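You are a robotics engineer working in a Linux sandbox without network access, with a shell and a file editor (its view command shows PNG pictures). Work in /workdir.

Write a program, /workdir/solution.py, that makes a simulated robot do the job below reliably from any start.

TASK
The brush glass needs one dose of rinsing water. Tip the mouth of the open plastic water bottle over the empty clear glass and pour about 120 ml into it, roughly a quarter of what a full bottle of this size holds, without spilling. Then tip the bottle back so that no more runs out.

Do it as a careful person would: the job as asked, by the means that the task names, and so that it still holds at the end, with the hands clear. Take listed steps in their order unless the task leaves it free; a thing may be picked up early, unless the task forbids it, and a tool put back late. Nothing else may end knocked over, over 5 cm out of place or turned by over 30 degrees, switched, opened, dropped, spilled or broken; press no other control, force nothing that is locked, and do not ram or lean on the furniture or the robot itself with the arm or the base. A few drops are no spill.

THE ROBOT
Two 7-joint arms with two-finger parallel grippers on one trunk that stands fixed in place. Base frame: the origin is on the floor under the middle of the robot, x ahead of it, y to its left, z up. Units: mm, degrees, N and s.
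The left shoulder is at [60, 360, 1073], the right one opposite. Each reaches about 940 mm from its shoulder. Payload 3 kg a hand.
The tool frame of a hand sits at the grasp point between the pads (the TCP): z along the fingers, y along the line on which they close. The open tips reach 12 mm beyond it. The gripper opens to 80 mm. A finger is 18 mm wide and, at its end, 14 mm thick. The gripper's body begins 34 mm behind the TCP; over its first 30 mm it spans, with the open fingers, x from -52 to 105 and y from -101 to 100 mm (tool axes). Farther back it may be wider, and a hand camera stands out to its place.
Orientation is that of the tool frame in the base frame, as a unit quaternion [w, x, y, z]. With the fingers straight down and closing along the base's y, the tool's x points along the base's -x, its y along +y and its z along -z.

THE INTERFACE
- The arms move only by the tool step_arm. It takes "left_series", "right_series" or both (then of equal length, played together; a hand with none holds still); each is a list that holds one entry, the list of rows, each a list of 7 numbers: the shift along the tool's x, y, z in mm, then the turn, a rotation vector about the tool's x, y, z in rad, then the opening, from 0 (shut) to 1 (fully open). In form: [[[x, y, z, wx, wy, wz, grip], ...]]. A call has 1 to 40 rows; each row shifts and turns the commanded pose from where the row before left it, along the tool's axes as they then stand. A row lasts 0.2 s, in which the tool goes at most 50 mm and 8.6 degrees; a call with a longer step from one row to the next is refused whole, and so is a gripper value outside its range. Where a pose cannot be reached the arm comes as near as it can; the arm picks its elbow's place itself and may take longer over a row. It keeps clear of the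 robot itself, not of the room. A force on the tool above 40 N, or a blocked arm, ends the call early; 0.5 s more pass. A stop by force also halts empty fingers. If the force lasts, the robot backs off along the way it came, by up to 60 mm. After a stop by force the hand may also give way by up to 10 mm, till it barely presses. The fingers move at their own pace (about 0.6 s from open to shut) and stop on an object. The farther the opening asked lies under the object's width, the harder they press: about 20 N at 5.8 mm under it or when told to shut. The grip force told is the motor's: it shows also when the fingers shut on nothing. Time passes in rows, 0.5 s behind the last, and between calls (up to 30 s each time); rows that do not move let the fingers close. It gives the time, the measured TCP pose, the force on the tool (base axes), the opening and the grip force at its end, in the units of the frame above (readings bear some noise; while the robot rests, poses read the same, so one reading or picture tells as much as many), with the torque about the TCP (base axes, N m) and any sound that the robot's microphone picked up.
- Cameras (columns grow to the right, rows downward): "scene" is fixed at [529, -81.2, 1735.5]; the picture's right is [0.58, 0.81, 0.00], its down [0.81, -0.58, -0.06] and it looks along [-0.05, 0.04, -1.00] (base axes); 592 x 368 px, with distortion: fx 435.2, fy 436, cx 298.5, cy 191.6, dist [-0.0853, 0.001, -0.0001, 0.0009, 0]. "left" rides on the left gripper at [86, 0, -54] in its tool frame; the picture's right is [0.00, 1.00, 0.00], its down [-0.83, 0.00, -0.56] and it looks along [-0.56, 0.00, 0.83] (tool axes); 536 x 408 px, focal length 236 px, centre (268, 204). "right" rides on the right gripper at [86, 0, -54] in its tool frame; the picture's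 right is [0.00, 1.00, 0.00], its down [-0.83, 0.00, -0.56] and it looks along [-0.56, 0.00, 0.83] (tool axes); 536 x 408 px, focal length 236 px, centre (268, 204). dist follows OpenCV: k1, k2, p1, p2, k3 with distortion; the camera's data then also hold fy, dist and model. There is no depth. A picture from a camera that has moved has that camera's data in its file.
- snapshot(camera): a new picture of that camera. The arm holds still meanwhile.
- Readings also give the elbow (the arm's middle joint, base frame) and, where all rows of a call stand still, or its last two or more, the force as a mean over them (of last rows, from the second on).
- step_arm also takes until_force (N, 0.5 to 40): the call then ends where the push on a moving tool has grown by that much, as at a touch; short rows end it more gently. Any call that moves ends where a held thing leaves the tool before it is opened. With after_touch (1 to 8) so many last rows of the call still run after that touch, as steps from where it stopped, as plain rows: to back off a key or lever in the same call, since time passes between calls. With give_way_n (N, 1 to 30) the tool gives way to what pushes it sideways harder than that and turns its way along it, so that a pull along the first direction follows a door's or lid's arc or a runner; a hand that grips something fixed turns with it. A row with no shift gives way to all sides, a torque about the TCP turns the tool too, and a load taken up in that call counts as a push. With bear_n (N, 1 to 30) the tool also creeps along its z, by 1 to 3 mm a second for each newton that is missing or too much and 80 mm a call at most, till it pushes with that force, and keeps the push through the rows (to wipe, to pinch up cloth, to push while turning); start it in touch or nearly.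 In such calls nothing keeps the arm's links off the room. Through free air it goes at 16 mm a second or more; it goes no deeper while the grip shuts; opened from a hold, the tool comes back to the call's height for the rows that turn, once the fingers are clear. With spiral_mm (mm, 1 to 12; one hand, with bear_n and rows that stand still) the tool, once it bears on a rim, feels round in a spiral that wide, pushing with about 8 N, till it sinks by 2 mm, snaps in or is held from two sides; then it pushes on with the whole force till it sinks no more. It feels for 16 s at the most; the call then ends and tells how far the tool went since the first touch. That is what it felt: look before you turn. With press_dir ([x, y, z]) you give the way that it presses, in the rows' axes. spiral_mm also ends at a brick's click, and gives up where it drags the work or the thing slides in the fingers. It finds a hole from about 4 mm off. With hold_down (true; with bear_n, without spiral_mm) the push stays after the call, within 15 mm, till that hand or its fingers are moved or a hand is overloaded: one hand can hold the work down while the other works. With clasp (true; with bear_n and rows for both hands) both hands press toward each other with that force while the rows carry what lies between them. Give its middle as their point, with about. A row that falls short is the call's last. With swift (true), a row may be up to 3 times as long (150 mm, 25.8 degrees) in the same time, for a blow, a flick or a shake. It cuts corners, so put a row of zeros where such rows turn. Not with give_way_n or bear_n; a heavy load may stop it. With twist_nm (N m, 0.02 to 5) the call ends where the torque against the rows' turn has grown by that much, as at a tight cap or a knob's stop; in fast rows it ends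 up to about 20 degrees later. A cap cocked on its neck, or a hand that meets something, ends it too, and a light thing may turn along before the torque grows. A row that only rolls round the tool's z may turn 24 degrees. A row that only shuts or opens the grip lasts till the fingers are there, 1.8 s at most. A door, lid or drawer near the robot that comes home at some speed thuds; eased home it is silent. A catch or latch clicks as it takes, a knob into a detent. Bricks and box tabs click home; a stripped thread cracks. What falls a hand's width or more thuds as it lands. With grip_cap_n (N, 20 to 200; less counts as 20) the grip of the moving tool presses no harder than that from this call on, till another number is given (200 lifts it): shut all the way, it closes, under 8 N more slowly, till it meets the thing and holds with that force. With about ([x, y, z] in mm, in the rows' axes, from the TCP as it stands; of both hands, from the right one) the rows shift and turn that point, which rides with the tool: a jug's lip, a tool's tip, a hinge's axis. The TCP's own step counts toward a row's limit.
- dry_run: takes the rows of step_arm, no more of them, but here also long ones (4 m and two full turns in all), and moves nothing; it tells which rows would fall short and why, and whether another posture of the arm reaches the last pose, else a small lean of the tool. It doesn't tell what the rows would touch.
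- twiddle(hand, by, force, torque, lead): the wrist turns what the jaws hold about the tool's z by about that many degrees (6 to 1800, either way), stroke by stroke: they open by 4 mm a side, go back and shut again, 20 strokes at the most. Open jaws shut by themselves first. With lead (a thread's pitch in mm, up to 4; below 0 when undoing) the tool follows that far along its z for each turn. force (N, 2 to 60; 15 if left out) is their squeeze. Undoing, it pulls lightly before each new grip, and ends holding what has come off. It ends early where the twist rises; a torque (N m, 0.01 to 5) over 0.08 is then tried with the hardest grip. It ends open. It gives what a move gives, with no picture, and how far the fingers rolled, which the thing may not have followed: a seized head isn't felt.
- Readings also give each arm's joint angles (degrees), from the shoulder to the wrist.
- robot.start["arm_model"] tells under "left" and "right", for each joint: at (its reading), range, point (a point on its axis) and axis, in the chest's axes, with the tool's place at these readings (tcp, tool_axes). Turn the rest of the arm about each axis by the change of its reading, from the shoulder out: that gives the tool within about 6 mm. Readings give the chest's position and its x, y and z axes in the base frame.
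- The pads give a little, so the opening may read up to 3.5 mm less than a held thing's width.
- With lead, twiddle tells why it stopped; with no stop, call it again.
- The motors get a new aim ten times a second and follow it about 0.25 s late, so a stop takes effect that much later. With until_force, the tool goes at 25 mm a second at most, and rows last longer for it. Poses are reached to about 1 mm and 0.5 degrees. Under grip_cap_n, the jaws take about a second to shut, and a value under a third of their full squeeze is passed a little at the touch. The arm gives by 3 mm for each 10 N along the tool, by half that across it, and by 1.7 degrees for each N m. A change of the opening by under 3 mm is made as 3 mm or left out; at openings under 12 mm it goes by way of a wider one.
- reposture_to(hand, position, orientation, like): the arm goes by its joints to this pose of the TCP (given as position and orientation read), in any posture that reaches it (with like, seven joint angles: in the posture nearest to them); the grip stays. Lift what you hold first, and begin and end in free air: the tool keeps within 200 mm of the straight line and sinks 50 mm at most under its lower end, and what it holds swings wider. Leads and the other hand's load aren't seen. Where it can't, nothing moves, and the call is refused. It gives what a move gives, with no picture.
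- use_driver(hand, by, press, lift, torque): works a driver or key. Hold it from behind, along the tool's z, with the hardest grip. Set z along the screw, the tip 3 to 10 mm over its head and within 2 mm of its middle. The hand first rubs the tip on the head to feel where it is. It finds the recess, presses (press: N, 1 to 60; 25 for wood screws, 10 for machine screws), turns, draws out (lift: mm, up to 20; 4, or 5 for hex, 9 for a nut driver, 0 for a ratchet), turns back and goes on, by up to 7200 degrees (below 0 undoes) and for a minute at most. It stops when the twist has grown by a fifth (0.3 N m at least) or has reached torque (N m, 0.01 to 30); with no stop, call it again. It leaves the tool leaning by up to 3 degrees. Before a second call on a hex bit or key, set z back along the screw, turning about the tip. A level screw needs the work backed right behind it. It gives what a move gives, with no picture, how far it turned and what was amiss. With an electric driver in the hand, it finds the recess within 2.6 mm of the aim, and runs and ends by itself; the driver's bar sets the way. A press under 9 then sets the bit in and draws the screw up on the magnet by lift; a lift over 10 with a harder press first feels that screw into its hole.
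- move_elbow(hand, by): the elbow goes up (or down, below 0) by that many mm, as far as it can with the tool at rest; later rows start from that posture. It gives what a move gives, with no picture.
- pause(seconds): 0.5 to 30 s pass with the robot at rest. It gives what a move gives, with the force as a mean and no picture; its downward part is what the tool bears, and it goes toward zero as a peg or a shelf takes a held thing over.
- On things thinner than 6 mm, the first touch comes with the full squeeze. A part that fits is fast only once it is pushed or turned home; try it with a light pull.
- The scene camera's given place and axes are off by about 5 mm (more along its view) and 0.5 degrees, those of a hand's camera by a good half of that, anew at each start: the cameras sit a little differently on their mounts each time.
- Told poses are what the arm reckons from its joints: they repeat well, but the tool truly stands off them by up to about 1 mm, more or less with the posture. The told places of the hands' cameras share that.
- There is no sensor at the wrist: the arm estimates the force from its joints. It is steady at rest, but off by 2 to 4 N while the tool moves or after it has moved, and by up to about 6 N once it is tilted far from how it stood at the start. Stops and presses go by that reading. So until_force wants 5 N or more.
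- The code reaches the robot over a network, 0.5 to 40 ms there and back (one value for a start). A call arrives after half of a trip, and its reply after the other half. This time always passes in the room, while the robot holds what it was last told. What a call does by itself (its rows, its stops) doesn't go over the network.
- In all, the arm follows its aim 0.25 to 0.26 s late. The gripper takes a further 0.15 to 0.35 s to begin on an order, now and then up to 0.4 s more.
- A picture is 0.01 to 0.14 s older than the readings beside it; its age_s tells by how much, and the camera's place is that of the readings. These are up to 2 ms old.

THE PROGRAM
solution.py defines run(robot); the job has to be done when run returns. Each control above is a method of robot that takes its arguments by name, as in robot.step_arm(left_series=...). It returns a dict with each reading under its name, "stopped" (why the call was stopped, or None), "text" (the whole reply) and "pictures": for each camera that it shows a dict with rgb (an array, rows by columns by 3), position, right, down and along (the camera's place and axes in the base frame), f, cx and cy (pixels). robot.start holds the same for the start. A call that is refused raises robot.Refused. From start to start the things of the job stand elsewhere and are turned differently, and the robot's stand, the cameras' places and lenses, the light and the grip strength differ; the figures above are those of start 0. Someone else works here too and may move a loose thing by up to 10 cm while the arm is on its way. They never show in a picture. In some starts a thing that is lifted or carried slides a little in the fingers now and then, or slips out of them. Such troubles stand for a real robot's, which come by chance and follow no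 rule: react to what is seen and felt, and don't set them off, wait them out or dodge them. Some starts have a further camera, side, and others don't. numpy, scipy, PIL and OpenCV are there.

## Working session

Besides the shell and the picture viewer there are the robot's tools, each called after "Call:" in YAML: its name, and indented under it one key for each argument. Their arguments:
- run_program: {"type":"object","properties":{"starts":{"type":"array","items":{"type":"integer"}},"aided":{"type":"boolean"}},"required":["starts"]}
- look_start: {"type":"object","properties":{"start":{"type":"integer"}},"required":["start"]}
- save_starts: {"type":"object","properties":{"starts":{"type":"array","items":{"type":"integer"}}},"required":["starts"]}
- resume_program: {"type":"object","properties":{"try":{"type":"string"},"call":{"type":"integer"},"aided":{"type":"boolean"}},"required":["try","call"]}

Start 0 reads:
clock: 0.0
left_position: [658.0, 137.4, 1160.1]
left_orientation: [0.0, 0.0, 1.0, 0.0]
left_ft_force: [0.0, 0.0, 0.0]
left_wrist_torque: [0.0, 0.0, 0.0]
left_finger_gap: 79.9
left_grip_force: 0.1
left_joint angles: [14.7, 14.3, 6.7, 86.7, -1.7, 79.1, 21.5]
left_elbow: [209.8, 311.0, 1359.2]
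right_position: [508.0, -258.0, 1133.0]
right_orientation: [0.0, 0.0, 1.0, 0.0]
right_ft_force: [0.0, 0.0, 0.0]
right_wrist_torque: [0.0, 0.0, 0.0]
right_finger_gap: 79.9
right_grip_force: 0.0
right_joint angles: [5.7, -17.7, 6.4, 128.4, 2.1, 69.3, 11.1]
right_elbow: [40.9, -353.0, 1399.1]
chest position: [-0.0, -0.1, 1073.1]
chest axes: [[1.0, 0.0004, 0.0], [-0.0004, 1.0, 0.0], [0.0, 0.0, 1.0]]
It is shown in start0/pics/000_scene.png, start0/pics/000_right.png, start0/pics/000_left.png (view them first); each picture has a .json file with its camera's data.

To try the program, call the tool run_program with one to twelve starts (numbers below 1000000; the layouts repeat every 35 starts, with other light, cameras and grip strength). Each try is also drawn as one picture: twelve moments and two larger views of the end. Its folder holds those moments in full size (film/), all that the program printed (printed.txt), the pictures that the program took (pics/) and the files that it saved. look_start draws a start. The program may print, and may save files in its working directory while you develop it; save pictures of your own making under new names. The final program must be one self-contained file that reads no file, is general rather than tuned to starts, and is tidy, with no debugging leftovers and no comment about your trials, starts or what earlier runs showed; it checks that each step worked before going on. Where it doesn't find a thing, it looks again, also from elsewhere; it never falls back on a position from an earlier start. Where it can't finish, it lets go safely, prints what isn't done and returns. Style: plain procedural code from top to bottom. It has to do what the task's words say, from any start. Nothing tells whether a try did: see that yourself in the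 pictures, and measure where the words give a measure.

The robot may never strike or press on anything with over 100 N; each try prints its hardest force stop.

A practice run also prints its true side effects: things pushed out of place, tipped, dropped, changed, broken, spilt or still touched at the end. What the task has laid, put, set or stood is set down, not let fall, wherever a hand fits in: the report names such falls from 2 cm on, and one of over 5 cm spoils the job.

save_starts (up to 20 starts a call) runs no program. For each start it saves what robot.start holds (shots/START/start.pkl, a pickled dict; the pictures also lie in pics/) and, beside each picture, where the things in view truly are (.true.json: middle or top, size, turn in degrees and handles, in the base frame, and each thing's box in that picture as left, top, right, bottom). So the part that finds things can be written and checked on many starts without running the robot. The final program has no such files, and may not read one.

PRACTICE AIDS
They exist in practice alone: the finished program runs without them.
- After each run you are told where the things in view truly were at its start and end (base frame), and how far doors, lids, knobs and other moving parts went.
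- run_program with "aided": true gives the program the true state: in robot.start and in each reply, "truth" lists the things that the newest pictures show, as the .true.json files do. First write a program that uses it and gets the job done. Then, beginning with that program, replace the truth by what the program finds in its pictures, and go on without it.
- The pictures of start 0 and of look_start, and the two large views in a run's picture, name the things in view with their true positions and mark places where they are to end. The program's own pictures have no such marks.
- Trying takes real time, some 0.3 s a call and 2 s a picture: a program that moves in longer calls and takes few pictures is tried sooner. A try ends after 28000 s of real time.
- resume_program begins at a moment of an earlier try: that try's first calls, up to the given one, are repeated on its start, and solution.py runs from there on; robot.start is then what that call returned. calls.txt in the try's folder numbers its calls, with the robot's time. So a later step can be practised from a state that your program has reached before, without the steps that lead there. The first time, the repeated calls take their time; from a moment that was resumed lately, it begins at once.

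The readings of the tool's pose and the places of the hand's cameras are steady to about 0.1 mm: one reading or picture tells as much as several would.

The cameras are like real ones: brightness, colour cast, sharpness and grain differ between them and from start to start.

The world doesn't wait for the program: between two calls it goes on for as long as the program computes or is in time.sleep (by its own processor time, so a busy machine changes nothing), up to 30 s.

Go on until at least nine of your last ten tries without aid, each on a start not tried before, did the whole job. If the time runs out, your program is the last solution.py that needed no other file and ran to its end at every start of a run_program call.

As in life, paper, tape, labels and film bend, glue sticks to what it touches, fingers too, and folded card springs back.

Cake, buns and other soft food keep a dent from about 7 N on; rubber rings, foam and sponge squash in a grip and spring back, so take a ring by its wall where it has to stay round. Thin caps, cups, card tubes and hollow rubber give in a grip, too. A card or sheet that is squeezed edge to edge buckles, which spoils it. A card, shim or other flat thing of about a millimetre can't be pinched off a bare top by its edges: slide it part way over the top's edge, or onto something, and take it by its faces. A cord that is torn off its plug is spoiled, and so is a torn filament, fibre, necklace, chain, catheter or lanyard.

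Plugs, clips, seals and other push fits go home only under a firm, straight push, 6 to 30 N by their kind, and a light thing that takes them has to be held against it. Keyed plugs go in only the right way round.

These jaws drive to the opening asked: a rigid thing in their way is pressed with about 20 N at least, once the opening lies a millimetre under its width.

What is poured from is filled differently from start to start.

```bash
cd /workdir; ls -laR . | head -50; cat start0/pics/*.json; nproc; python3 -c "import cv2, scipy, numpy; print(cv2.__version__, scipy.__version__, numpy.__version__)"
```

```text
.:
total 16
drwxr-xr-x  4 agent agent 4096 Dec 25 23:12 .
drwxr-xr-x 22 root  root  4096 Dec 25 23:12 ..
drwxr-xr-x  2 agent agent 4096 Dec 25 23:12 pics
drwxr-xr-x  3 agent agent 4096 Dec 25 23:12 start0

./pics:
total 8
drwxr-xr-x 2 agent agent 4096 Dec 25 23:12 .
drwxr-xr-x 4 agent agent 4096 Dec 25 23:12 ..

./start0:
total 12
drwxr-xr-x 3 agent agent 4096 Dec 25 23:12 .
drwxr-xr-x 4 agent agent 4096 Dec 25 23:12 ..
drwxr-xr-x 2 agent agent 4096 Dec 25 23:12 pics

./start0/pics:
total 1100
drwxr-xr-x 2 agent agent   4096 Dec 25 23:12 .
drwxr-xr-x 3 agent agent   4096 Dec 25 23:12 ..
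-rw-r--r-- 1 agent agent    192 Jan  1  1970 000_left.json
-rw-r--r-- 1 agent agent 379618 Jan  1  1970 000_left.png
-rw-r--r-- 1 agent agent    195 Jan  1  1970 000_right.json
-rw-r--r-- 1 agent agent 353141 Jan  1  1970 000_right.png
-rw-r--r-- 1 agent agent    272 Jan  1  1970 000_scene.json
-rw-r--r-- 1 agent agent 366673 Jan  1  1970 000_scene.png
{"position": [571.9, 137.6, 1214.3], "right": [-0.0018, 1.0, 0.0012], "down": [0.8271, 0.0008, 0.5621], "along": [0.5621, 0.002, -0.8271], "f": 235.6, "cx": 268.0, "cy": 204.0, "age_s": 0.039}{"position": [421.8, -258.2, 1186.9], "right": [-0.0005, 1.0, 0.0014], "down": [0.8275, -0.0003, 0.5615], "along": [0.5615, 0.0014, -0.8275], "f": 235.6, "cx": 268.0, "cy": 204.0, "age_s": 0.027}{"position": [529.0, -81.2, 1735.5], "right": [0.5807, 0.8141, 0.0], "down": [0.8127, -0.5796, -0.0604], "along": [-0.0492, 0.0351, -0.9982], "f": 435.2, "cx": 298.5, "cy": 191.6, "fy": 436.0, "dist": [-0.0853, 0.001, -0.0001, 0.0009, 0], "model": "radial", "age_s": 0.04}2
4.12.0 1.16.1 2.3.5
```

View /workdir/start0/pics/000_scene.png

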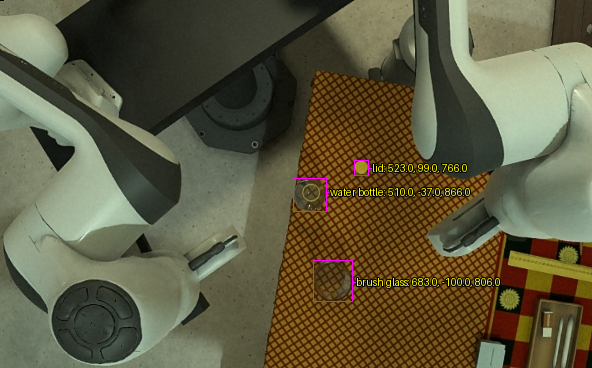

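View /workdir/start0/pics/000_right.png

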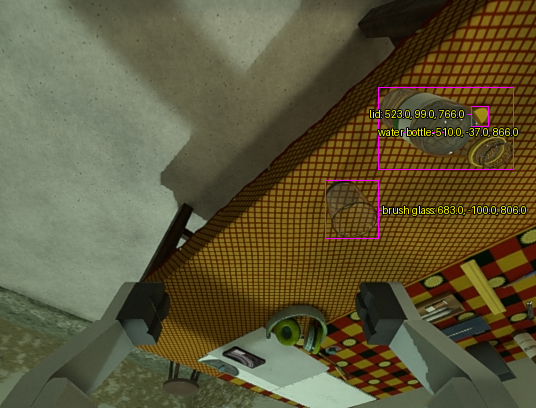

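View /workdir/start0/pics/000_left.png

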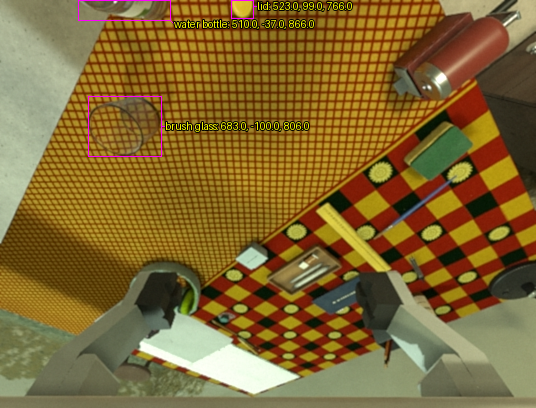

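Call:
save_starts:
  starts: [0,1,2,3,4,5,6,7,8,9,10,11,12,13,14,15,16,17,18,19]

```text
shots/0: start.pkl, pics/000_scene.true.json, pics/000_right.true.json, pics/000_left.true.json
shots/1: start.pkl, pics/000_scene.true.json, pics/000_right.true.json, pics/000_left.true.json, pics/000_side.true.json
shots/2: start.pkl, pics/000_scene.true.json, pics/000_right.true.json, pics/000_left.true.json
shots/3: start.pkl, pics/000_scene.true.json, pics/000_right.true.json, pics/000_left.true.json, pics/000_side.true.json
shots/4: start.pkl, pics/000_scene.true.json, pics/000_right.true.json, pics/000_left.true.json, pics/000_side.true.json
shots/5: start.pkl, pics/000_scene.true.json, pics/000_right.true.json, pics/000_left.true.json, pics/000_side.true.json
shots/6: start.pkl, pics/000_scene.true.json, pics/000_right.true.json, pics/000_left.true.json
shots/7: start.pkl, pics/000_scene.true.json, pics/000_right.true.json, pics/000_left.true.json
shots/8: start.pkl, pics/000_scene.true.json, pics/000_right.true.json, pics/000_left.true.json
shots/9: start.pkl, pics/000_scene.true.json, pics/000_right.true.json, pics/000_left.true.json
shots/10: start.pkl, pics/000_scene.true.json, pics/000_right.true.json, pics/000_left.true.json
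shots/11: start.pkl, pics/000_scene.true.json, pics/000_right.true.json, pics/000_left.true.json, pics/000_side.true.json
shots/12: start.pkl, pics/000_scene.true.json, pics/000_right.true.json, pics/000_left.true.json, pics/000_side.true.json
shots/13: start.pkl, pics/000_scene.true.json, pics/000_right.true.json, pics/000_left.true.json, pics/000_side.true.json
shots/14: start.pkl, pics/000_scene.true.json, pics/000_right.true.json, pics/000_left.true.json, pics/000_side.true.json
shots/15: start.pkl, pics/000_scene.true.json, pics/000_right.true.json, pics/000_left.true.json, pics/000_side.true.json
shots/16: start.pkl, pics/000_scene.true.json, pics/000_right.true.json, pics/000_left.true.json, pics/000_side.true.json
shots/17: start.pkl, pics/000_scene.true.json, pics/000_right.true.json, pics/000_left.true.json
shots/18: start.pkl, pics/000_scene.true.json, pics/000_right.true.json, pics/000_left.true.json, pics/000_side.true.json
shots/19: start.pkl, pics/000_scene.true.json, pics/000_right.true.json, pics/000_left.true.json, pics/000_side.true.json
```

```bash
cd /workdir; ls shots/1 shots/1/pics; cat shots/0/pics/*.true.json; echo; cat shots/1/pics/000_side*.json; python3 -c "
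import pickle,pprint
d=pickle.load(open('shots/1/start.pkl','rb'))
for k,v in d.items():
    if k=='pictures':
        for c,p in v.items(): print(c,{a:(b if a!='rgb' else b.shape) for a,b in p.items()})
    else: print(k,repr(v))
"
```

```text
shots/1:
pics
start.pkl

shots/1/pics:
000_left.json
000_left.png
000_left.true.json
000_right.json
000_right.png
000_right.true.json
000_scene.json
000_scene.png
000_scene.true.json
000_side.json
000_side.png
000_side.true.json
{"time_s": 0.0, "things": [{"name": "water bottle", "centre": [510.0, -37.0, 866.0], "size": [64.0, 64.0, 213.0], "yaw": 62.0, "tilt": 0, "foot_top_z": [760.0, 973.0], "box": [78, 0, 170, 20]}, {"name": "brush glass", "centre": [683.0, -100.0, 806.0], "size": [80.0, 78.0, 92.0], "yaw": -105.0, "tilt": 0, "foot_top_z": [760.0, 852.0], "box": [88, 96, 161, 156]}, {"name": "lid", "centre": [523.0, 99.0, 766.0], "size": [32.0, 32.0, 13.0], "yaw": -45.0, "tilt": 0, "foot_top_z": [760.0, 773.0], "box": [231, 0, 253, 18]}]}{"time_s": 0.0, "things": [{"name": "water bottle", "centre": [510.0, -37.0, 866.0], "size": [64.0, 64.0, 213.0], "yaw": 62.0, "tilt": 0, "foot_top_z": [760.0, 973.0], "box": [378, 87, 513, 169]}, {"name": "brush glass", "centre": [683.0, -100.0, 806.0], "size": [80.0, 78.0, 92.0], "yaw": -105.0, "tilt": 0, "foot_top_z": [760.0, 852.0], "box": [325, 180, 378, 238]}, {"name": "lid", "centre": [523.0, 99.0, 766.0], "size": [32.0, 32.0, 13.0], "yaw": -45.0, "tilt": 0, "foot_top_z": [760.0, 773.0], "box": [471, 106, 488, 126]}]}{"time_s": 0.0, "things": [{"name": "water bottle", "centre": [510.0, -37.0, 866.0], "size": [64.0, 64.0, 213.0], "yaw": 62.0, "tilt": 0, "foot_top_z": [760.0, 973.0], "box": [293, 178, 326, 211]}, {"name": "brush glass", "centre": [683.0, -100.0, 806.0], "size": [80.0, 78.0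, 92.0], "yaw": -105.0, "tilt": 0, "foot_top_z": [760.0, 852.0], "box": [313, 260, 352, 301]}, {"name": "lid", "centre": [523.0, 99.0, 766.0], "size": [32.0, 32.0, 13.0], "yaw": -45.0, "tilt": 0, "foot_top_z": [760.0, 773.0], "box": [354, 160, 368, 175]}]}
{"position": [699.9, 110.5, 1758.0], "right": [-0.9608, 0.2772, 0.0], "down": [0.2702, 0.9363, -0.2244], "along": [-0.0622, -0.2156, -0.9745], "f": 661.8, "cx": 262.8, "cy": 272.2, "fy": 659.7, "dist": [0.0277, 0.015, -0.0004, 0.0003, 0], "model": "radial", "age_s": 0.032}{"time_s": 0.0, "things": [{"name": "water bottle", "centre": [701.0, 39.0, 866.0], "size": [64.0, 64.0, 213.0], "yaw": -66.0, "tilt": 0, "foot_top_z": [760.0, 973.0], "box": [222, 348, 271, 401]}, {"name": "brush glass", "centre": [825.0, -124.0, 806.0], "size": [80.0, 78.0, 92.0], "yaw": 78.0, "tilt": 0, "foot_top_z": [760.0, 852.0], "box": [101, 259, 165, 321]}, {"name": "shavings tray", "centre": [602.0, 388.0, 783.0], "size": [100.0, 55.0, 38.0], "yaw": -45.0, "tilt": 0, "foot_top_z": [764.0, 802.0]}, {"name": "sharpener crank", "centre": [539.0, 451.0, 811.0], "handles": [[532.0, 458.0, 798.0]], "moves": "turns", "axis": [0.71, -0.71, 0.0], "pivot": [550.0, 440.0, 838.0], "now": 0.0, "shut_open": [0.0, 360.0]}, {"name": "lid", "centre": [523.0, 99.0, 766.0], "size": [32.0, 32.0, 13.0], "yaw": -45.0, "tilt": 0, "foot_top_z": [760.0, 773.0], "box": [363, 374, 386, 396]}, {"name": "sponge", "centre": [750.0, 467.0, 776.0], "corners": [[803.0, 465.0, 763.0], [730.0, 517.0, 763.0], [696.0, 468.0, 763.0], [769.0, 416.0, 777.0]], "top_z": 792.0}]}stopped None
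text 'clock: 0.0\nleft_position: [570.1, 247.1, 1094.7]\nleft_orientation: [0.0, 0.001, 1.0, -0.001]\nleft_ft_force: [0.0, 0.0, 0.0]\nleft_wrist_torque: [0.0, 0.0, 0.0]\nleft_finger_gap: 80.2\nleft_grip_force: 0.1\nleft_joint angles: [7.6, -5.4, 4.8, 121.2, 0.6, 64.1, 12.0]\nleft_elbow: [111.1, 346.1, 1395.1]\nright_position: [547.4, -240.8, 1113.5]\nright_orientation: [0.0, 0.001, 1.0, 0.0]\nright_ft_force: [0.0, 0.0, 0.0]\nright_wrist_torque: [0.0, 0.0, 0.0]\nright_finger_gap: 80.2\nright_grip_force: 0.0\nright_joint angles: [8.0, -9.6, 5.4, 123.1, 1.0, 66.5, 13.0]\nright_elbow: [87.1, -347.9, 1398.2]\nchest position: [-0.2, -0.1, 1073.1]\nchest axes: [[1.0, 0.0, 0.0], [0.0, 1.0, 0.0], [0.0, 0.0, 1.0]]\nhead pan, tilt: [-9.0, 30.2]'
clock 0.0
left_position [570.1, 247.1, 1094.7]
left_orientation [0.0, 0.001, 1.0, -0.001]
left_ft_force [0.0, 0.0, 0.0]
left_wrist_torque [0.0, 0.0, 0.0]
left_finger_gap 80.2
left_grip_force 0.1
left_joint angles [7.6, -5.4, 4.8, 121.2, 0.6, 64.1, 12.0]
left_elbow [111.1, 346.1, 1395.1]
right_position [547.4, -240.8, 1113.5]
right_orientation [0.0, 0.001, 1.0, 0.0]
right_ft_force [0.0, 0.0, 0.0]
right_wrist_torque [0.0, 0.0, 0.0]
right_finger_gap 80.2
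right_grip_force 0.0
right_joint angles [8.0, -9.6, 5.4, 123.1, 1.0, 66.5, 13.0]
right_elbow [87.1, -347.9, 1398.2]
chest position [-0.2, -0.1, 1073.1]
chest axes [[1.0, 0.0, 0.0], [0.0, 1.0, 0.0], [0.0, 0.0, 1.0]]
head pan, tilt [-9.0, 30.2]
scene {'position': array([ -71.7,  -14.6, 1537.6]), 'right': array([-0.1568, -0.9876,  0.    ]), 'down': array([-0.4968,  0.0789, -0.8643]), 'along': array([ 0.8536, -0.1355, -0.503 ]), 'f': 338.1, 'cx': 298.5, 'cy': 191.6, 'fy': 338.6, 'dist': array([-0.0853,  0.001 , -0.0001,  0.0009,  0.    ]), 'model': 'radial', 'age_s': 0.03, 'rgb': (368, 592, 3)}
right {'position': array([ 461.7, -241.1, 1167.4]), 'right': array([ 1.8e-03,  1.0e+00, -6.0e-04]), 'down': array([ 0.8278, -0.0011,  0.561 ]), 'along': array([ 0.561 , -0.0015, -0.8278]), 'f': 235.6, 'cx': 268.0, 'cy': 204.0, 'age_s': 0.027, 'rgb': (408, 536, 3)}
left {'position': array([ 483.3,  246.9, 1148.8]), 'right': array([ 0.0016,  1.    , -0.0023]), 'down': array([ 0.8277, -0.    ,  0.5611]), 'along': array([ 0.5611, -0.0028, -0.8277]), 'f': 235.6, 'cx': 268.0, 'cy': 204.0, 'age_s': 0.041, 'rgb': (408, 536, 3)}
side {'position': array([ 699.9,  110.5, 1758. ]), 'right': array([-0.9608,  0.2772,  0.    ]), 'down': array([ 0.2702,  0.9363, -0.2244]), 'along': array([-0.0622, -0.2156, -0.9745]), 'f': 661.8, 'cx': 262.8, 'cy': 272.2, 'fy': 659.7, 'dist': array([ 0.0277,  0.015 , -0.0004,  0.0003,  0.    ]), 'model': 'radial', 'age_s': 0.032, 'rgb': (528, 528, 3)}
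arm_model {'left': {'at': [7.56, -5.37, 4.79, 121.25, 0.56, 64.08, 12.02], 'range': [[-164.0, 164.0], [-99.0, 99.0], [-164.0, 164.0], [6.0, 174.0], [-164.0, 164.0], [-33.0, 179.0], [-209.0, 119.0]], 'point': [[60.0, 360.0, 0.0], [60.0, 360.0, 0.0], [30.7, 363.9, 314.6], [110.9, 346.3, 322.3], [483.7, 265.6, 228.9], [483.7, 265.6, 228.9], [569.8, 247.1, 121.9]], 'axis': [[0.0, 0.0, -1.0], [0.1315, 0.9913, 0.0], [0.0929, -0.0123, -0.9956], [0.2134, 0.9769, 0.0078], [-0.8796, 0.1886, 0.4366], [0.2092, 0.9779, -0.001], [-0.0004, 0.0011, 1.0]], 'slides': [False, False, False, False, False, False, False], 'tcp': [569.9, 247.0, 21.9], 'tool_axes': [[-1.0, 0.001, -0.0004], [0.001, 1.0, -0.0011], [0.0004, -0.0011, -1.0]]}, 'right': {'at': [8.04, -9.61, 5.39, 123.1, 0.99, 66.46, 13.03], 'range': [[-164.0, 164.0], [-99.0, 99.0], [-164.0, 164.0], [6.0, 174.0], [-164.0, 164.0], [-33.0, 179.0], [-209.0, 119.0]], 'point': [[60.0, -360.0, 0.0], [60.0, -360.0, 0.0], [7.8, -367.4, 311.6], [86.9, -348.4, 325.3], [461.8, -260.7, 247.6], [461.8, -260.7, 247.6], [547.6, -240.9, 140.6]], 'axis': [[0.0, 0.0, 1.0], [-0.1398, 0.9902, 0.0], [-0.1652, -0.0233, 0.986], [-0.2308, 0.9729, -0.0157], [0.8935, 0.2056, -0.3992], [-0.2242, 0.9746, 0.0001], [0.0002, 0.0002, -1.0]], 'slides': [False, False, False, False, False, False, False], 'tcp': [547.6, -240.9, 40.6], 'tool_axes': [[-1.0, 0.0014, -0.0002], [0.0014, 1.0, 0.0002], [0.0002, 0.0002, -1.0]]}}
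```

Call:
save_starts:
  starts: [20,21,22,23,24,25,26,27,28,29,30,31,32,33,34]

```text
shots/20: start.pkl, pics/000_scene.true.json, pics/000_right.true.json, pics/000_left.true.json
shots/21: start.pkl, pics/000_scene.true.json, pics/000_right.true.json, pics/000_left.true.json, pics/000_side.true.json
shots/22: start.pkl, pics/000_scene.true.json, pics/000_right.true.json, pics/000_left.true.json
shots/23: start.pkl, pics/000_scene.true.json, pics/000_right.true.json, pics/000_left.true.json
shots/24: start.pkl, pics/000_scene.true.json, pics/000_right.true.json, pics/000_left.true.json
shots/25: start.pkl, pics/000_scene.true.json, pics/000_right.true.json, pics/000_left.true.json, pics/000_side.true.json
shots/26: start.pkl, pics/000_scene.true.json, pics/000_right.true.json, pics/000_left.true.json
shots/27: start.pkl, pics/000_scene.true.json, pics/000_right.true.json, pics/000_left.true.json, pics/000_side.true.json
shots/28: start.pkl, pics/000_scene.true.json, pics/000_right.true.json, pics/000_left.true.json
shots/29: start.pkl, pics/000_scene.true.json, pics/000_right.true.json, pics/000_left.true.json
shots/30: start.pkl, pics/000_scene.true.json, pics/000_right.true.json, pics/000_left.true.json, pics/000_side.true.json
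shots/31: start.pkl, pics/000_scene.true.json, pics/000_right.true.json, pics/000_left.true.json, pics/000_side.true.json
shots/32: start.pkl, pics/000_scene.true.json, pics/000_right.true.json, pics/000_left.true.json, pics/000_side.true.json
shots/33: start.pkl, pics/000_scene.true.json, pics/000_right.true.json, pics/000_left.true.json, pics/000_side.true.json
shots/34: start.pkl, pics/000_scene.true.json, pics/000_right.true.json, pics/000_left.true.json
```

```bash
cd /workdir; cat > summ.py <<'E'
import pickle,json,glob,numpy as np
for s in range(35):
    try: d=pickle.load(open(f'shots/{s}/start.pkl','rb'))
    except: continue
    T={}
    seen={}
    for f in glob.glob(f'shots/{s}/pics/*.true.json'):
        for t in json.load(open(f))['things']:
            T[t['name']]=t
            if 'box' in t: seen.setdefault(t['name'],[]).append(f.split('_')[-1].split('.')[0][:2])
    b=T.get('water bottle');g=T.get('brush glass');l=T.get('lid')
    print(s,'B',b and (b['centre'],b['size'],seen.get('water bottle')),'G',g and (g['centre'],g['size'],seen.get('brush glass')),'L',l and l['centre'])
    print('    ',d['left_position'],d['right_position'],d['chest position'],'cam',d['pictures']['scene']['position'],d['pictures']['scene']['f'],[k for k in T if k not in('water bottle','brush glass','lid')])
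E
python3 summ.py
```

```text
0 B ([510.0, -37.0, 866.0], [64.0, 64.0, 213.0], ['sc', 'ri', 'le']) G ([683.0, -100.0, 806.0], [80.0, 78.0, 92.0], ['sc', 'ri', 'le']) L [523.0, 99.0, 766.0]
     [658.0, 137.4, 1160.1] [508.0, -258.0, 1133.0] [-0.0, -0.1, 1073.1] cam [ 529.   -81.2 1735.5] 435.2 []
1 B ([701.0, 39.0, 866.0], [64.0, 64.0, 213.0], ['si', 'sc', 'ri', 'le']) G ([825.0, -124.0, 806.0], [80.0, 78.0, 92.0], ['si', 'sc', 'ri', 'le']) L [523.0, 99.0, 766.0]
     [570.1, 247.1, 1094.7] [547.4, -240.8, 1113.5] [-0.2, -0.1, 1073.1] cam [ -71.7  -14.6 1537.6] 338.1 ['shavings tray', 'sharpener crank', 'sponge']
2 B ([758.0, 129.0, 866.0], [64.0, 64.0, 213.0], ['sc', 'ri', 'le']) G ([799.0, -32.0, 806.0], [80.0, 78.0, 92.0], ['sc', 'ri', 'le']) L [594.0, 170.0, 766.0]
     [608.6, 270.4, 1123.4] [585.9, -164.2, 1096.8] [0.2, 0.3, 1073.1] cam [ 769.9  167.6 1704.4] 471.2 ['shavings tray', 'sharpener crank']
3 B ([808.0, -13.0, 866.0], [64.0, 64.0, 213.0], ['si', 'sc', 'ri', 'le']) G ([816.0, -209.0, 806.0], [80.0, 78.0, 92.0], ['si', 'sc', 'ri', 'le']) L [559.0, 134.0, 766.0]
     [615.2, 198.9, 1097.1] [538.2, -353.9, 1129.4] [-0.1, -0.1, 1073.1] cam [ -79.7   -3.8 1515.5] 331.3 ['shavings tray', 'sharpener crank']
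4 B ([854.0, 38.0, 866.0], [64.0, 64.0, 213.0], ['si', 'sc', 'ri', 'le']) G ([926.0, -185.0, 806.0], [80.0, 78.0, 92.0], ['si', 'sc', 'ri', 'le']) L [594.0, 170.0, 766.0]
     [504.9, 136.6, 1187.0] [541.8, -340.6, 1161.9] [0.1, -0.0, 1073.1] cam [-7.0100e+01 -1.3000e+00  1.5391e+03] 294.4 []
5 B ([696.0, 124.0, 866.0], [64.0, 64.0, 213.0], ['si', 'sc', 'ri', 'le']) G ([873.0, -36.0, 806.0], [80.0, 78.0, 92.0], ['si', 'sc', 'ri', 'le']) L [559.0, 134.0, 766.0]
     [585.9, 226.6, 1181.2] [653.6, -244.1, 1129.1] [0.0, 0.1, 1072.9] cam [ -85.5   33.9 1517.7] 310.6 []
6 B ([590.0, 252.0, 866.0], [64.0, 64.0, 213.0], ['sc', 'ri', 'le']) G ([865.0, -190.0, 806.0], [80.0, 78.0, 92.0], ['sc', 'ri', 'le']) L [559.0, 134.0, 766.0]
     [547.2, 227.1, 1134.7] [556.2, -193.3, 1174.6] [-0.1, -0.1, 1073.0] cam [ 690.   178.2 2191.5] 471.2 ['sharpener crank', 'shavings tray']
7 B ([563.0, 34.0, 866.0], [64.0, 64.0, 213.0], ['sc', 'ri', 'le']) G ([707.0, 4.0, 806.0], [80.0, 78.0, 92.0], ['sc', 'ri', 'le']) L [559.0, 134.0, 766.0]
     [649.6, 250.7, 1101.1] [653.7, -235.0, 1146.1] [-0.1, 0.3, 1073.0] cam [ 522.5  -23.9 1741.2] 471.2 ['shavings tray', 'sharpener crank', 'sponge']
8 B ([646.0, 248.0, 866.0], [64.0, 64.0, 213.0], ['sc', 'ri', 'le']) G ([849.0, 27.0, 806.0], [80.0, 78.0, 92.0], ['sc', 'ri', 'le']) L [594.0, 170.0, 766.0]
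     [524.8, 383.4, 1106.7] [590.6, -97.5, 1182.3] [0.0, -0.2, 1073.0] cam [ 631.1  183.  1795.3] 471.2 ['sharpener crank', 'shavings tray']
9 B ([614.0, 174.0, 866.0], [64.0, 64.0, 213.0], ['sc', 'ri', 'le']) G ([684.0, -49.0, 806.0], [80.0, 78.0, 92.0], ['sc', 'ri', 'le']) L [559.0, 134.0, 766.0]
     [486.7, 295.2, 1090.4] [501.0, -192.0, 1162.7] [0.1, -0.1, 1073.0] cam [ 606.7  125.7 1724.4] 471.2 ['sharpener crank', 'shavings tray']
10 B ([682.0, 64.0, 866.0], [64.0, 64.0, 213.0], ['sc', 'ri', 'le']) G ([799.0, -75.0, 806.0], [80.0, 78.0, 92.0], ['sc', 'ri', 'le']) L [629.0, 135.0, 766.0]
     [567.8, 193.6, 1114.8] [609.6, -206.0, 1097.3] [0.2, -0.0, 1073.2] cam [ 387.5  110.8 1687.3] 415.5 ['sharpener crank', 'shavings tray']
11 B ([730.0, 4.0, 866.0], [64.0, 64.0, 213.0], ['si', 'sc', 'ri', 'le']) G ([909.0, -15.0, 806.0], [80.0, 78.0, 92.0], ['si', 'sc', 'ri', 'le']) L [594.0, 170.0, 766.0]
     [578.1, 207.8, 1104.2] [500.6, -210.8, 1188.3] [-0.0, -0.0, 1073.0] cam [1226.4  387.2 1383.2] 400.1 ['shavings tray', 'sharpener crank']
12 B ([601.0, 195.0, 866.0], [64.0, 64.0, 213.0], ['si', 'sc', 'ri', 'le']) G ([742.0, 48.0, 806.0], [80.0, 78.0, 92.0], ['si', 'sc', 'ri', 'le']) L [559.0, 135.0, 766.0]
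     [531.4, 401.8, 1085.6] [644.6, -110.4, 1084.6] [0.1, 0.1, 1072.9] cam [ 122.3  585.  1366.1] 471.2 ['sharpener crank', 'shavings tray', 'sponge']
13 B ([699.0, 53.0, 866.0], [64.0, 64.0, 213.0], ['si', 'sc', 'ri', 'le']) G ([918.0, -225.0, 806.0], [80.0, 78.0, 92.0], ['si', 'sc', 'ri', 'le']) L [559.0, 64.0, 766.0]
     [494.1, 146.5, 1193.5] [555.8, -365.1, 1139.5] [0.1, 0.0, 1073.0] cam [ -74.3   13.4 1529.1] 351.6 []
14 B ([578.0, -42.0, 866.0], [64.0, 64.0, 213.0], ['si', 'sc', 'ri', 'le']) G ([879.0, -153.0, 806.0], [80.0, 78.0, 92.0], ['si', 'sc', 'ri', 'le']) L [523.0, 99.0, 766.0]
     [662.4, 221.8, 1171.6] [508.1, -302.4, 1156.0] [0.0, 0.1, 1073.2] cam [ -86.1   13.6 1507.1] 291.7 ['shavings tray', 'sharpener crank']
15 B ([566.0, 18.0, 866.0], [64.0, 64.0, 213.0], ['si', 'sc', 'le']) G ([892.0, -422.0, 806.0], [80.0, 78.0, 92.0], ['si', 'sc', 'ri', 'le']) L [523.0, 99.0, 766.0]
     [532.7, 28.4, 1165.5] [507.4, -478.4, 1092.3] [-0.1, 0.1, 1072.9] cam [ 653.3  -81.  2240.9] 471.2 []
16 B ([683.0, 102.0, 866.0], [64.0, 64.0, 213.0], ['si', 'sc', 'ri', 'le']) G ([743.0, -108.0, 806.0], [80.0, 78.0, 92.0], ['si', 'sc', 'ri', 'le']) L [523.0, 170.0, 766.0]
     [514.1, 255.6, 1089.5] [451.9, -245.3, 1112.6] [0.2, 0.1, 1073.1] cam [ -77.    22.4 1527.1] 313.7 ['shavings tray', 'sharpener crank']
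17 B ([670.0, -91.0, 866.0], [64.0, 64.0, 213.0], ['sc', 'ri', 'le']) G ([934.0, -190.0, 806.0], [80.0, 78.0, 92.0], ['sc', 'ri', 'le']) L [559.0, 134.0, 766.0]
     [332.2, 46.0, 1148.0] [485.0, -262.0, 1116.0] [0.0, 0.0, 1072.9] cam [ 704.5  -19.4 1859.3] 471.2 []
18 B ([793.0, -42.0, 866.0], [64.0, 64.0, 213.0], ['si', 'sc', 'ri', 'le']) G ([829.0, -216.0, 806.0], [80.0, 78.0, 92.0], ['si', 'sc', 'ri', 'le']) L [559.0, 134.0, 766.0]
     [611.4, 122.5, 1121.3] [569.4, -320.3, 1122.8] [0.1, 0.1, 1072.9] cam [-7.3600e+01 -7.0000e-01  1.5284e+03] 339.0 []
19 B ([675.0, -122.0, 866.0], [64.0, 64.0, 213.0], ['si', 'sc', 'ri', 'le']) G ([888.0, -158.0, 806.0], [80.0, 78.0, 92.0], ['si', 'sc', 'ri', 'le']) L [594.0, 99.0, 766.0]
     [497.2, 158.2, 1170.0] [539.0, -303.9, 1086.8] [0.0, 0.2, 1072.8] cam [ 793.7  412.8 1620.2] 471.2 []
20 B ([546.0, 112.0, 866.0], [64.0, 64.0, 213.0], ['sc', 'ri', 'le']) G ([823.0, 5.0, 806.0], [80.0, 78.0, 92.0], ['sc', 'ri', 'le']) L [594.0, 170.0, 766.0]
     [538.6, 352.9, 1161.9] [622.6, -139.3, 1141.2] [0.0, -0.1, 1073.0] cam [ 457.5   98.7 1784.5] 361.6 ['sharpener crank', 'shavings tray']
21 B ([642.0, -76.0, 866.0], [64.0, 64.0, 213.0], ['si', 'sc', 'ri', 'le']) G ([885.0, -211.0, 806.0], [80.0, 78.0, 92.0], ['si', 'sc', 'ri', 'le']) L [523.0, 99.0, 766.0]
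     [538.8, 120.0, 1169.5] [535.8, -298.6, 1190.3] [-0.2, -0.0, 1073.0] cam [1111.2  742.2 1567.1] 471.2 []
22 B ([412.0, 202.0, 866.0], [64.0, 64.0, 213.0], ['sc', 'le']) G ([811.0, -231.0, 806.0], [80.0, 78.0, 92.0], ['sc', 'ri', 'le']) L [523.0, 170.0, 766.0]
     [551.9, 237.6, 1129.9] [549.9, -311.5, 1138.7] [-0.0, 0.0, 1072.7] cam [ 327.1  299.  2192. ] 449.1 ['shavings tray', 'sharpener crank']
23 B ([662.0, 45.0, 866.0], [64.0, 64.0, 213.0], ['sc', 'ri', 'le']) G ([728.0, -78.0, 806.0], [80.0, 78.0, 92.0], ['sc', 'ri', 'le']) L [559.0, 134.0, 766.0]
     [601.1, 232.3, 1164.6] [539.5, -213.6, 1156.7] [0.1, 0.0, 1073.0] cam [ 596.    38.2 1749.3] 471.2 ['shavings tray', 'sharpener crank']
24 B ([739.0, -57.0, 866.0], [64.0, 64.0, 213.0], ['sc', 'ri', 'le']) G ([875.0, -180.0, 806.0], [80.0, 78.0, 92.0], ['sc', 'ri', 'le']) L [594.0, 99.0, 766.0]
     [574.8, 104.4, 1084.2] [466.9, -281.6, 1107.0] [0.1, -0.1, 1073.1] cam [ 683.5  -15.4 1781.9] 471.2 ['shavings tray', 'sharpener crank']
25 B ([646.0, -88.0, 866.0], [64.0, 64.0, 213.0], ['si', 'sc', 'ri']) G ([744.0, -171.0, 806.0], [80.0, 78.0, 92.0], ['si', 'sc', 'ri']) L None
     [414.4, 584.9, 1149.6] [527.8, -285.1, 1116.7] [0.2, 0.0, 1073.0] cam [ -78.   -17.7 1522.2] 288.2 ['sharpener crank']
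26 B ([375.0, 96.0, 866.0], [64.0, 64.0, 213.0], ['sc']) G ([583.0, -95.0, 806.0], [80.0, 78.0, 92.0], ['sc', 'ri', 'le']) L [488.0, 135.0, 766.0]
     [559.0, 304.0, 1164.8] [613.4, -315.5, 1084.9] [0.0, -0.1, 1072.9] cam [ 439.3   80.6 1842. ] 471.2 ['sharpener crank', 'shavings tray']
27 B ([620.0, 210.0, 866.0], [64.0, 64.0, 213.0], ['si', 'sc', 'ri', 'le']) G ([768.0, -8.0, 806.0], [80.0, 78.0, 92.0], ['si', 'sc', 'ri', 'le']) L [559.0, 134.0, 766.0]
     [552.4, 383.8, 1083.7] [537.5, -172.8, 1111.7] [-0.1, -0.0, 1073.1] cam [ -81.9   -8.8 1512.5] 331.4 ['sharpener crank', 'shavings tray', 'sponge']
28 B ([566.0, 188.0, 866.0], [64.0, 64.0, 213.0], ['sc', 'ri', 'le']) G ([827.0, -201.0, 806.0], [80.0, 78.0, 92.0], ['sc', 'ri', 'le']) L [523.0, 99.0, 766.0]
     [476.1, 230.3, 1097.6] [601.2, -212.1, 1185.4] [-0.0, -0.2, 1073.0] cam [ 493.8  180.5 1801.8] 392.7 ['sharpener crank', 'shavings tray']
29 B ([504.0, -5.0, 866.0], [64.0, 64.0, 213.0], ['sc', 'ri', 'le']) G ([903.0, -306.0, 806.0], [80.0, 78.0, 92.0], ['sc', 'ri', 'le']) L [559.0, 64.0, 766.0]
     [594.0, 156.8, 1100.7] [431.8, -303.2, 1139.0] [-0.0, 0.0, 1072.9] cam [ 541.4  -99.4 1886.3] 311.0 ['shavings tray', 'sharpener crank']
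30 B ([632.0, 157.0, 866.0], [64.0, 64.0, 213.0], ['si', 'sc', 'ri', 'le']) G ([679.0, -49.0, 806.0], [80.0, 78.0, 92.0], ['si', 'sc', 'ri', 'le']) L [523.0, 99.0, 766.0]
     [512.6, 315.3, 1143.7] [575.1, -183.8, 1116.5] [-0.1, 0.1, 1073.0] cam [ -80.8   32.2 1525.4] 329.6 ['sharpener crank', 'shavings tray']
31 B ([705.0, 29.0, 866.0], [64.0, 64.0, 213.0], ['si', 'sc', 'ri', 'le']) G ([862.0, -275.0, 806.0], [80.0, 78.0, 92.0], ['si', 'sc', 'ri', 'le']) L [559.0, 64.0, 766.0]
     [608.2, 199.5, 1114.3] [607.3, -336.1, 1105.5] [-0.1, 0.1, 1073.0] cam [ -71.    -6.5 1536.6] 301.1 ['shavings tray', 'sharpener crank', 'sponge']
32 B ([777.0, -70.0, 866.0], [64.0, 64.0, 213.0], ['si', 'sc', 'ri', 'le']) G ([865.0, -6.0, 806.0], [80.0, 78.0, 92.0], ['si', 'sc', 'ri', 'le']) L [559.0, 134.0, 766.0]
     [640.5, 224.0, 1108.6] [556.8, -324.3, 1086.6] [-0.1, -0.0, 1073.1] cam [1009.2  799.4 1666.5] 471.2 ['shavings tray', 'sharpener crank']
33 B ([478.0, 47.0, 866.0], [64.0, 64.0, 213.0], ['si', 'sc', 'ri', 'le']) G ([831.0, -261.0, 806.0], [80.0, 78.0, 92.0], ['si', 'sc', 'ri', 'le']) L [523.0, 99.0, 766.0]
     [618.5, 215.3, 1125.3] [545.8, -317.2, 1109.5] [0.1, 0.0, 1072.8] cam [ -77.9   18.6 1522.7] 300.4 ['shavings tray', 'sharpener crank']
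34 B ([607.0, 129.0, 866.0], [64.0, 64.0, 213.0], ['sc', 'ri', 'le']) G ([962.0, -214.0, 806.0], [80.0, 78.0, 92.0], ['sc', 'ri', 'le']) L [559.0, 64.0, 766.0]
     [502.5, 210.1, 1139.1] [632.7, -295.3, 1167.4] [0.1, 0.1, 1073.1] cam [ 624.   183.1 1845.2] 442.6 ['sharpener crank', 'shavings tray']
```

```bash
cd /workdir; mkdir -p viz; cat > mont.py <<'E'
import pickle,numpy as np,cv2,sys
def mont(ims,cols):
    h=max(i.shape[0] for i in ims);w=max(i.shape[1] for i in ims)
    rows=(len(ims)+cols-1)//cols
    M=np.zeros((rows*h,cols*w,3),np.uint8)
    for k,i in enumerate(ims):
        M[k//cols*h:k//cols*h+i.shape[0],k%cols*w:k%cols*w+i.shape[1]]=i
    return M
if __name__=='__main__':
  for name,ss in (('a',range(1,13)),('b',range(13,25)),('c',range(25,35))):
    for cam in('scene','right','left'):
        ims=[]
        for s in ss:
            d=pickle.load(open(f'shots/{s}/start.pkl','rb'))
            i=cv2.cvtColor(d['pictures'][cam]['rgb'],cv2.COLOR_RGB2BGR)
            cv2.putText(i,str(s),(5,20),0,0.7,(0,0,255),2)
            ims.append(i)
        cv2.imwrite(f'viz/{cam}_{name}.png',mont(ims,3))
E
python3 mont.py
```

```text
(no output)
```

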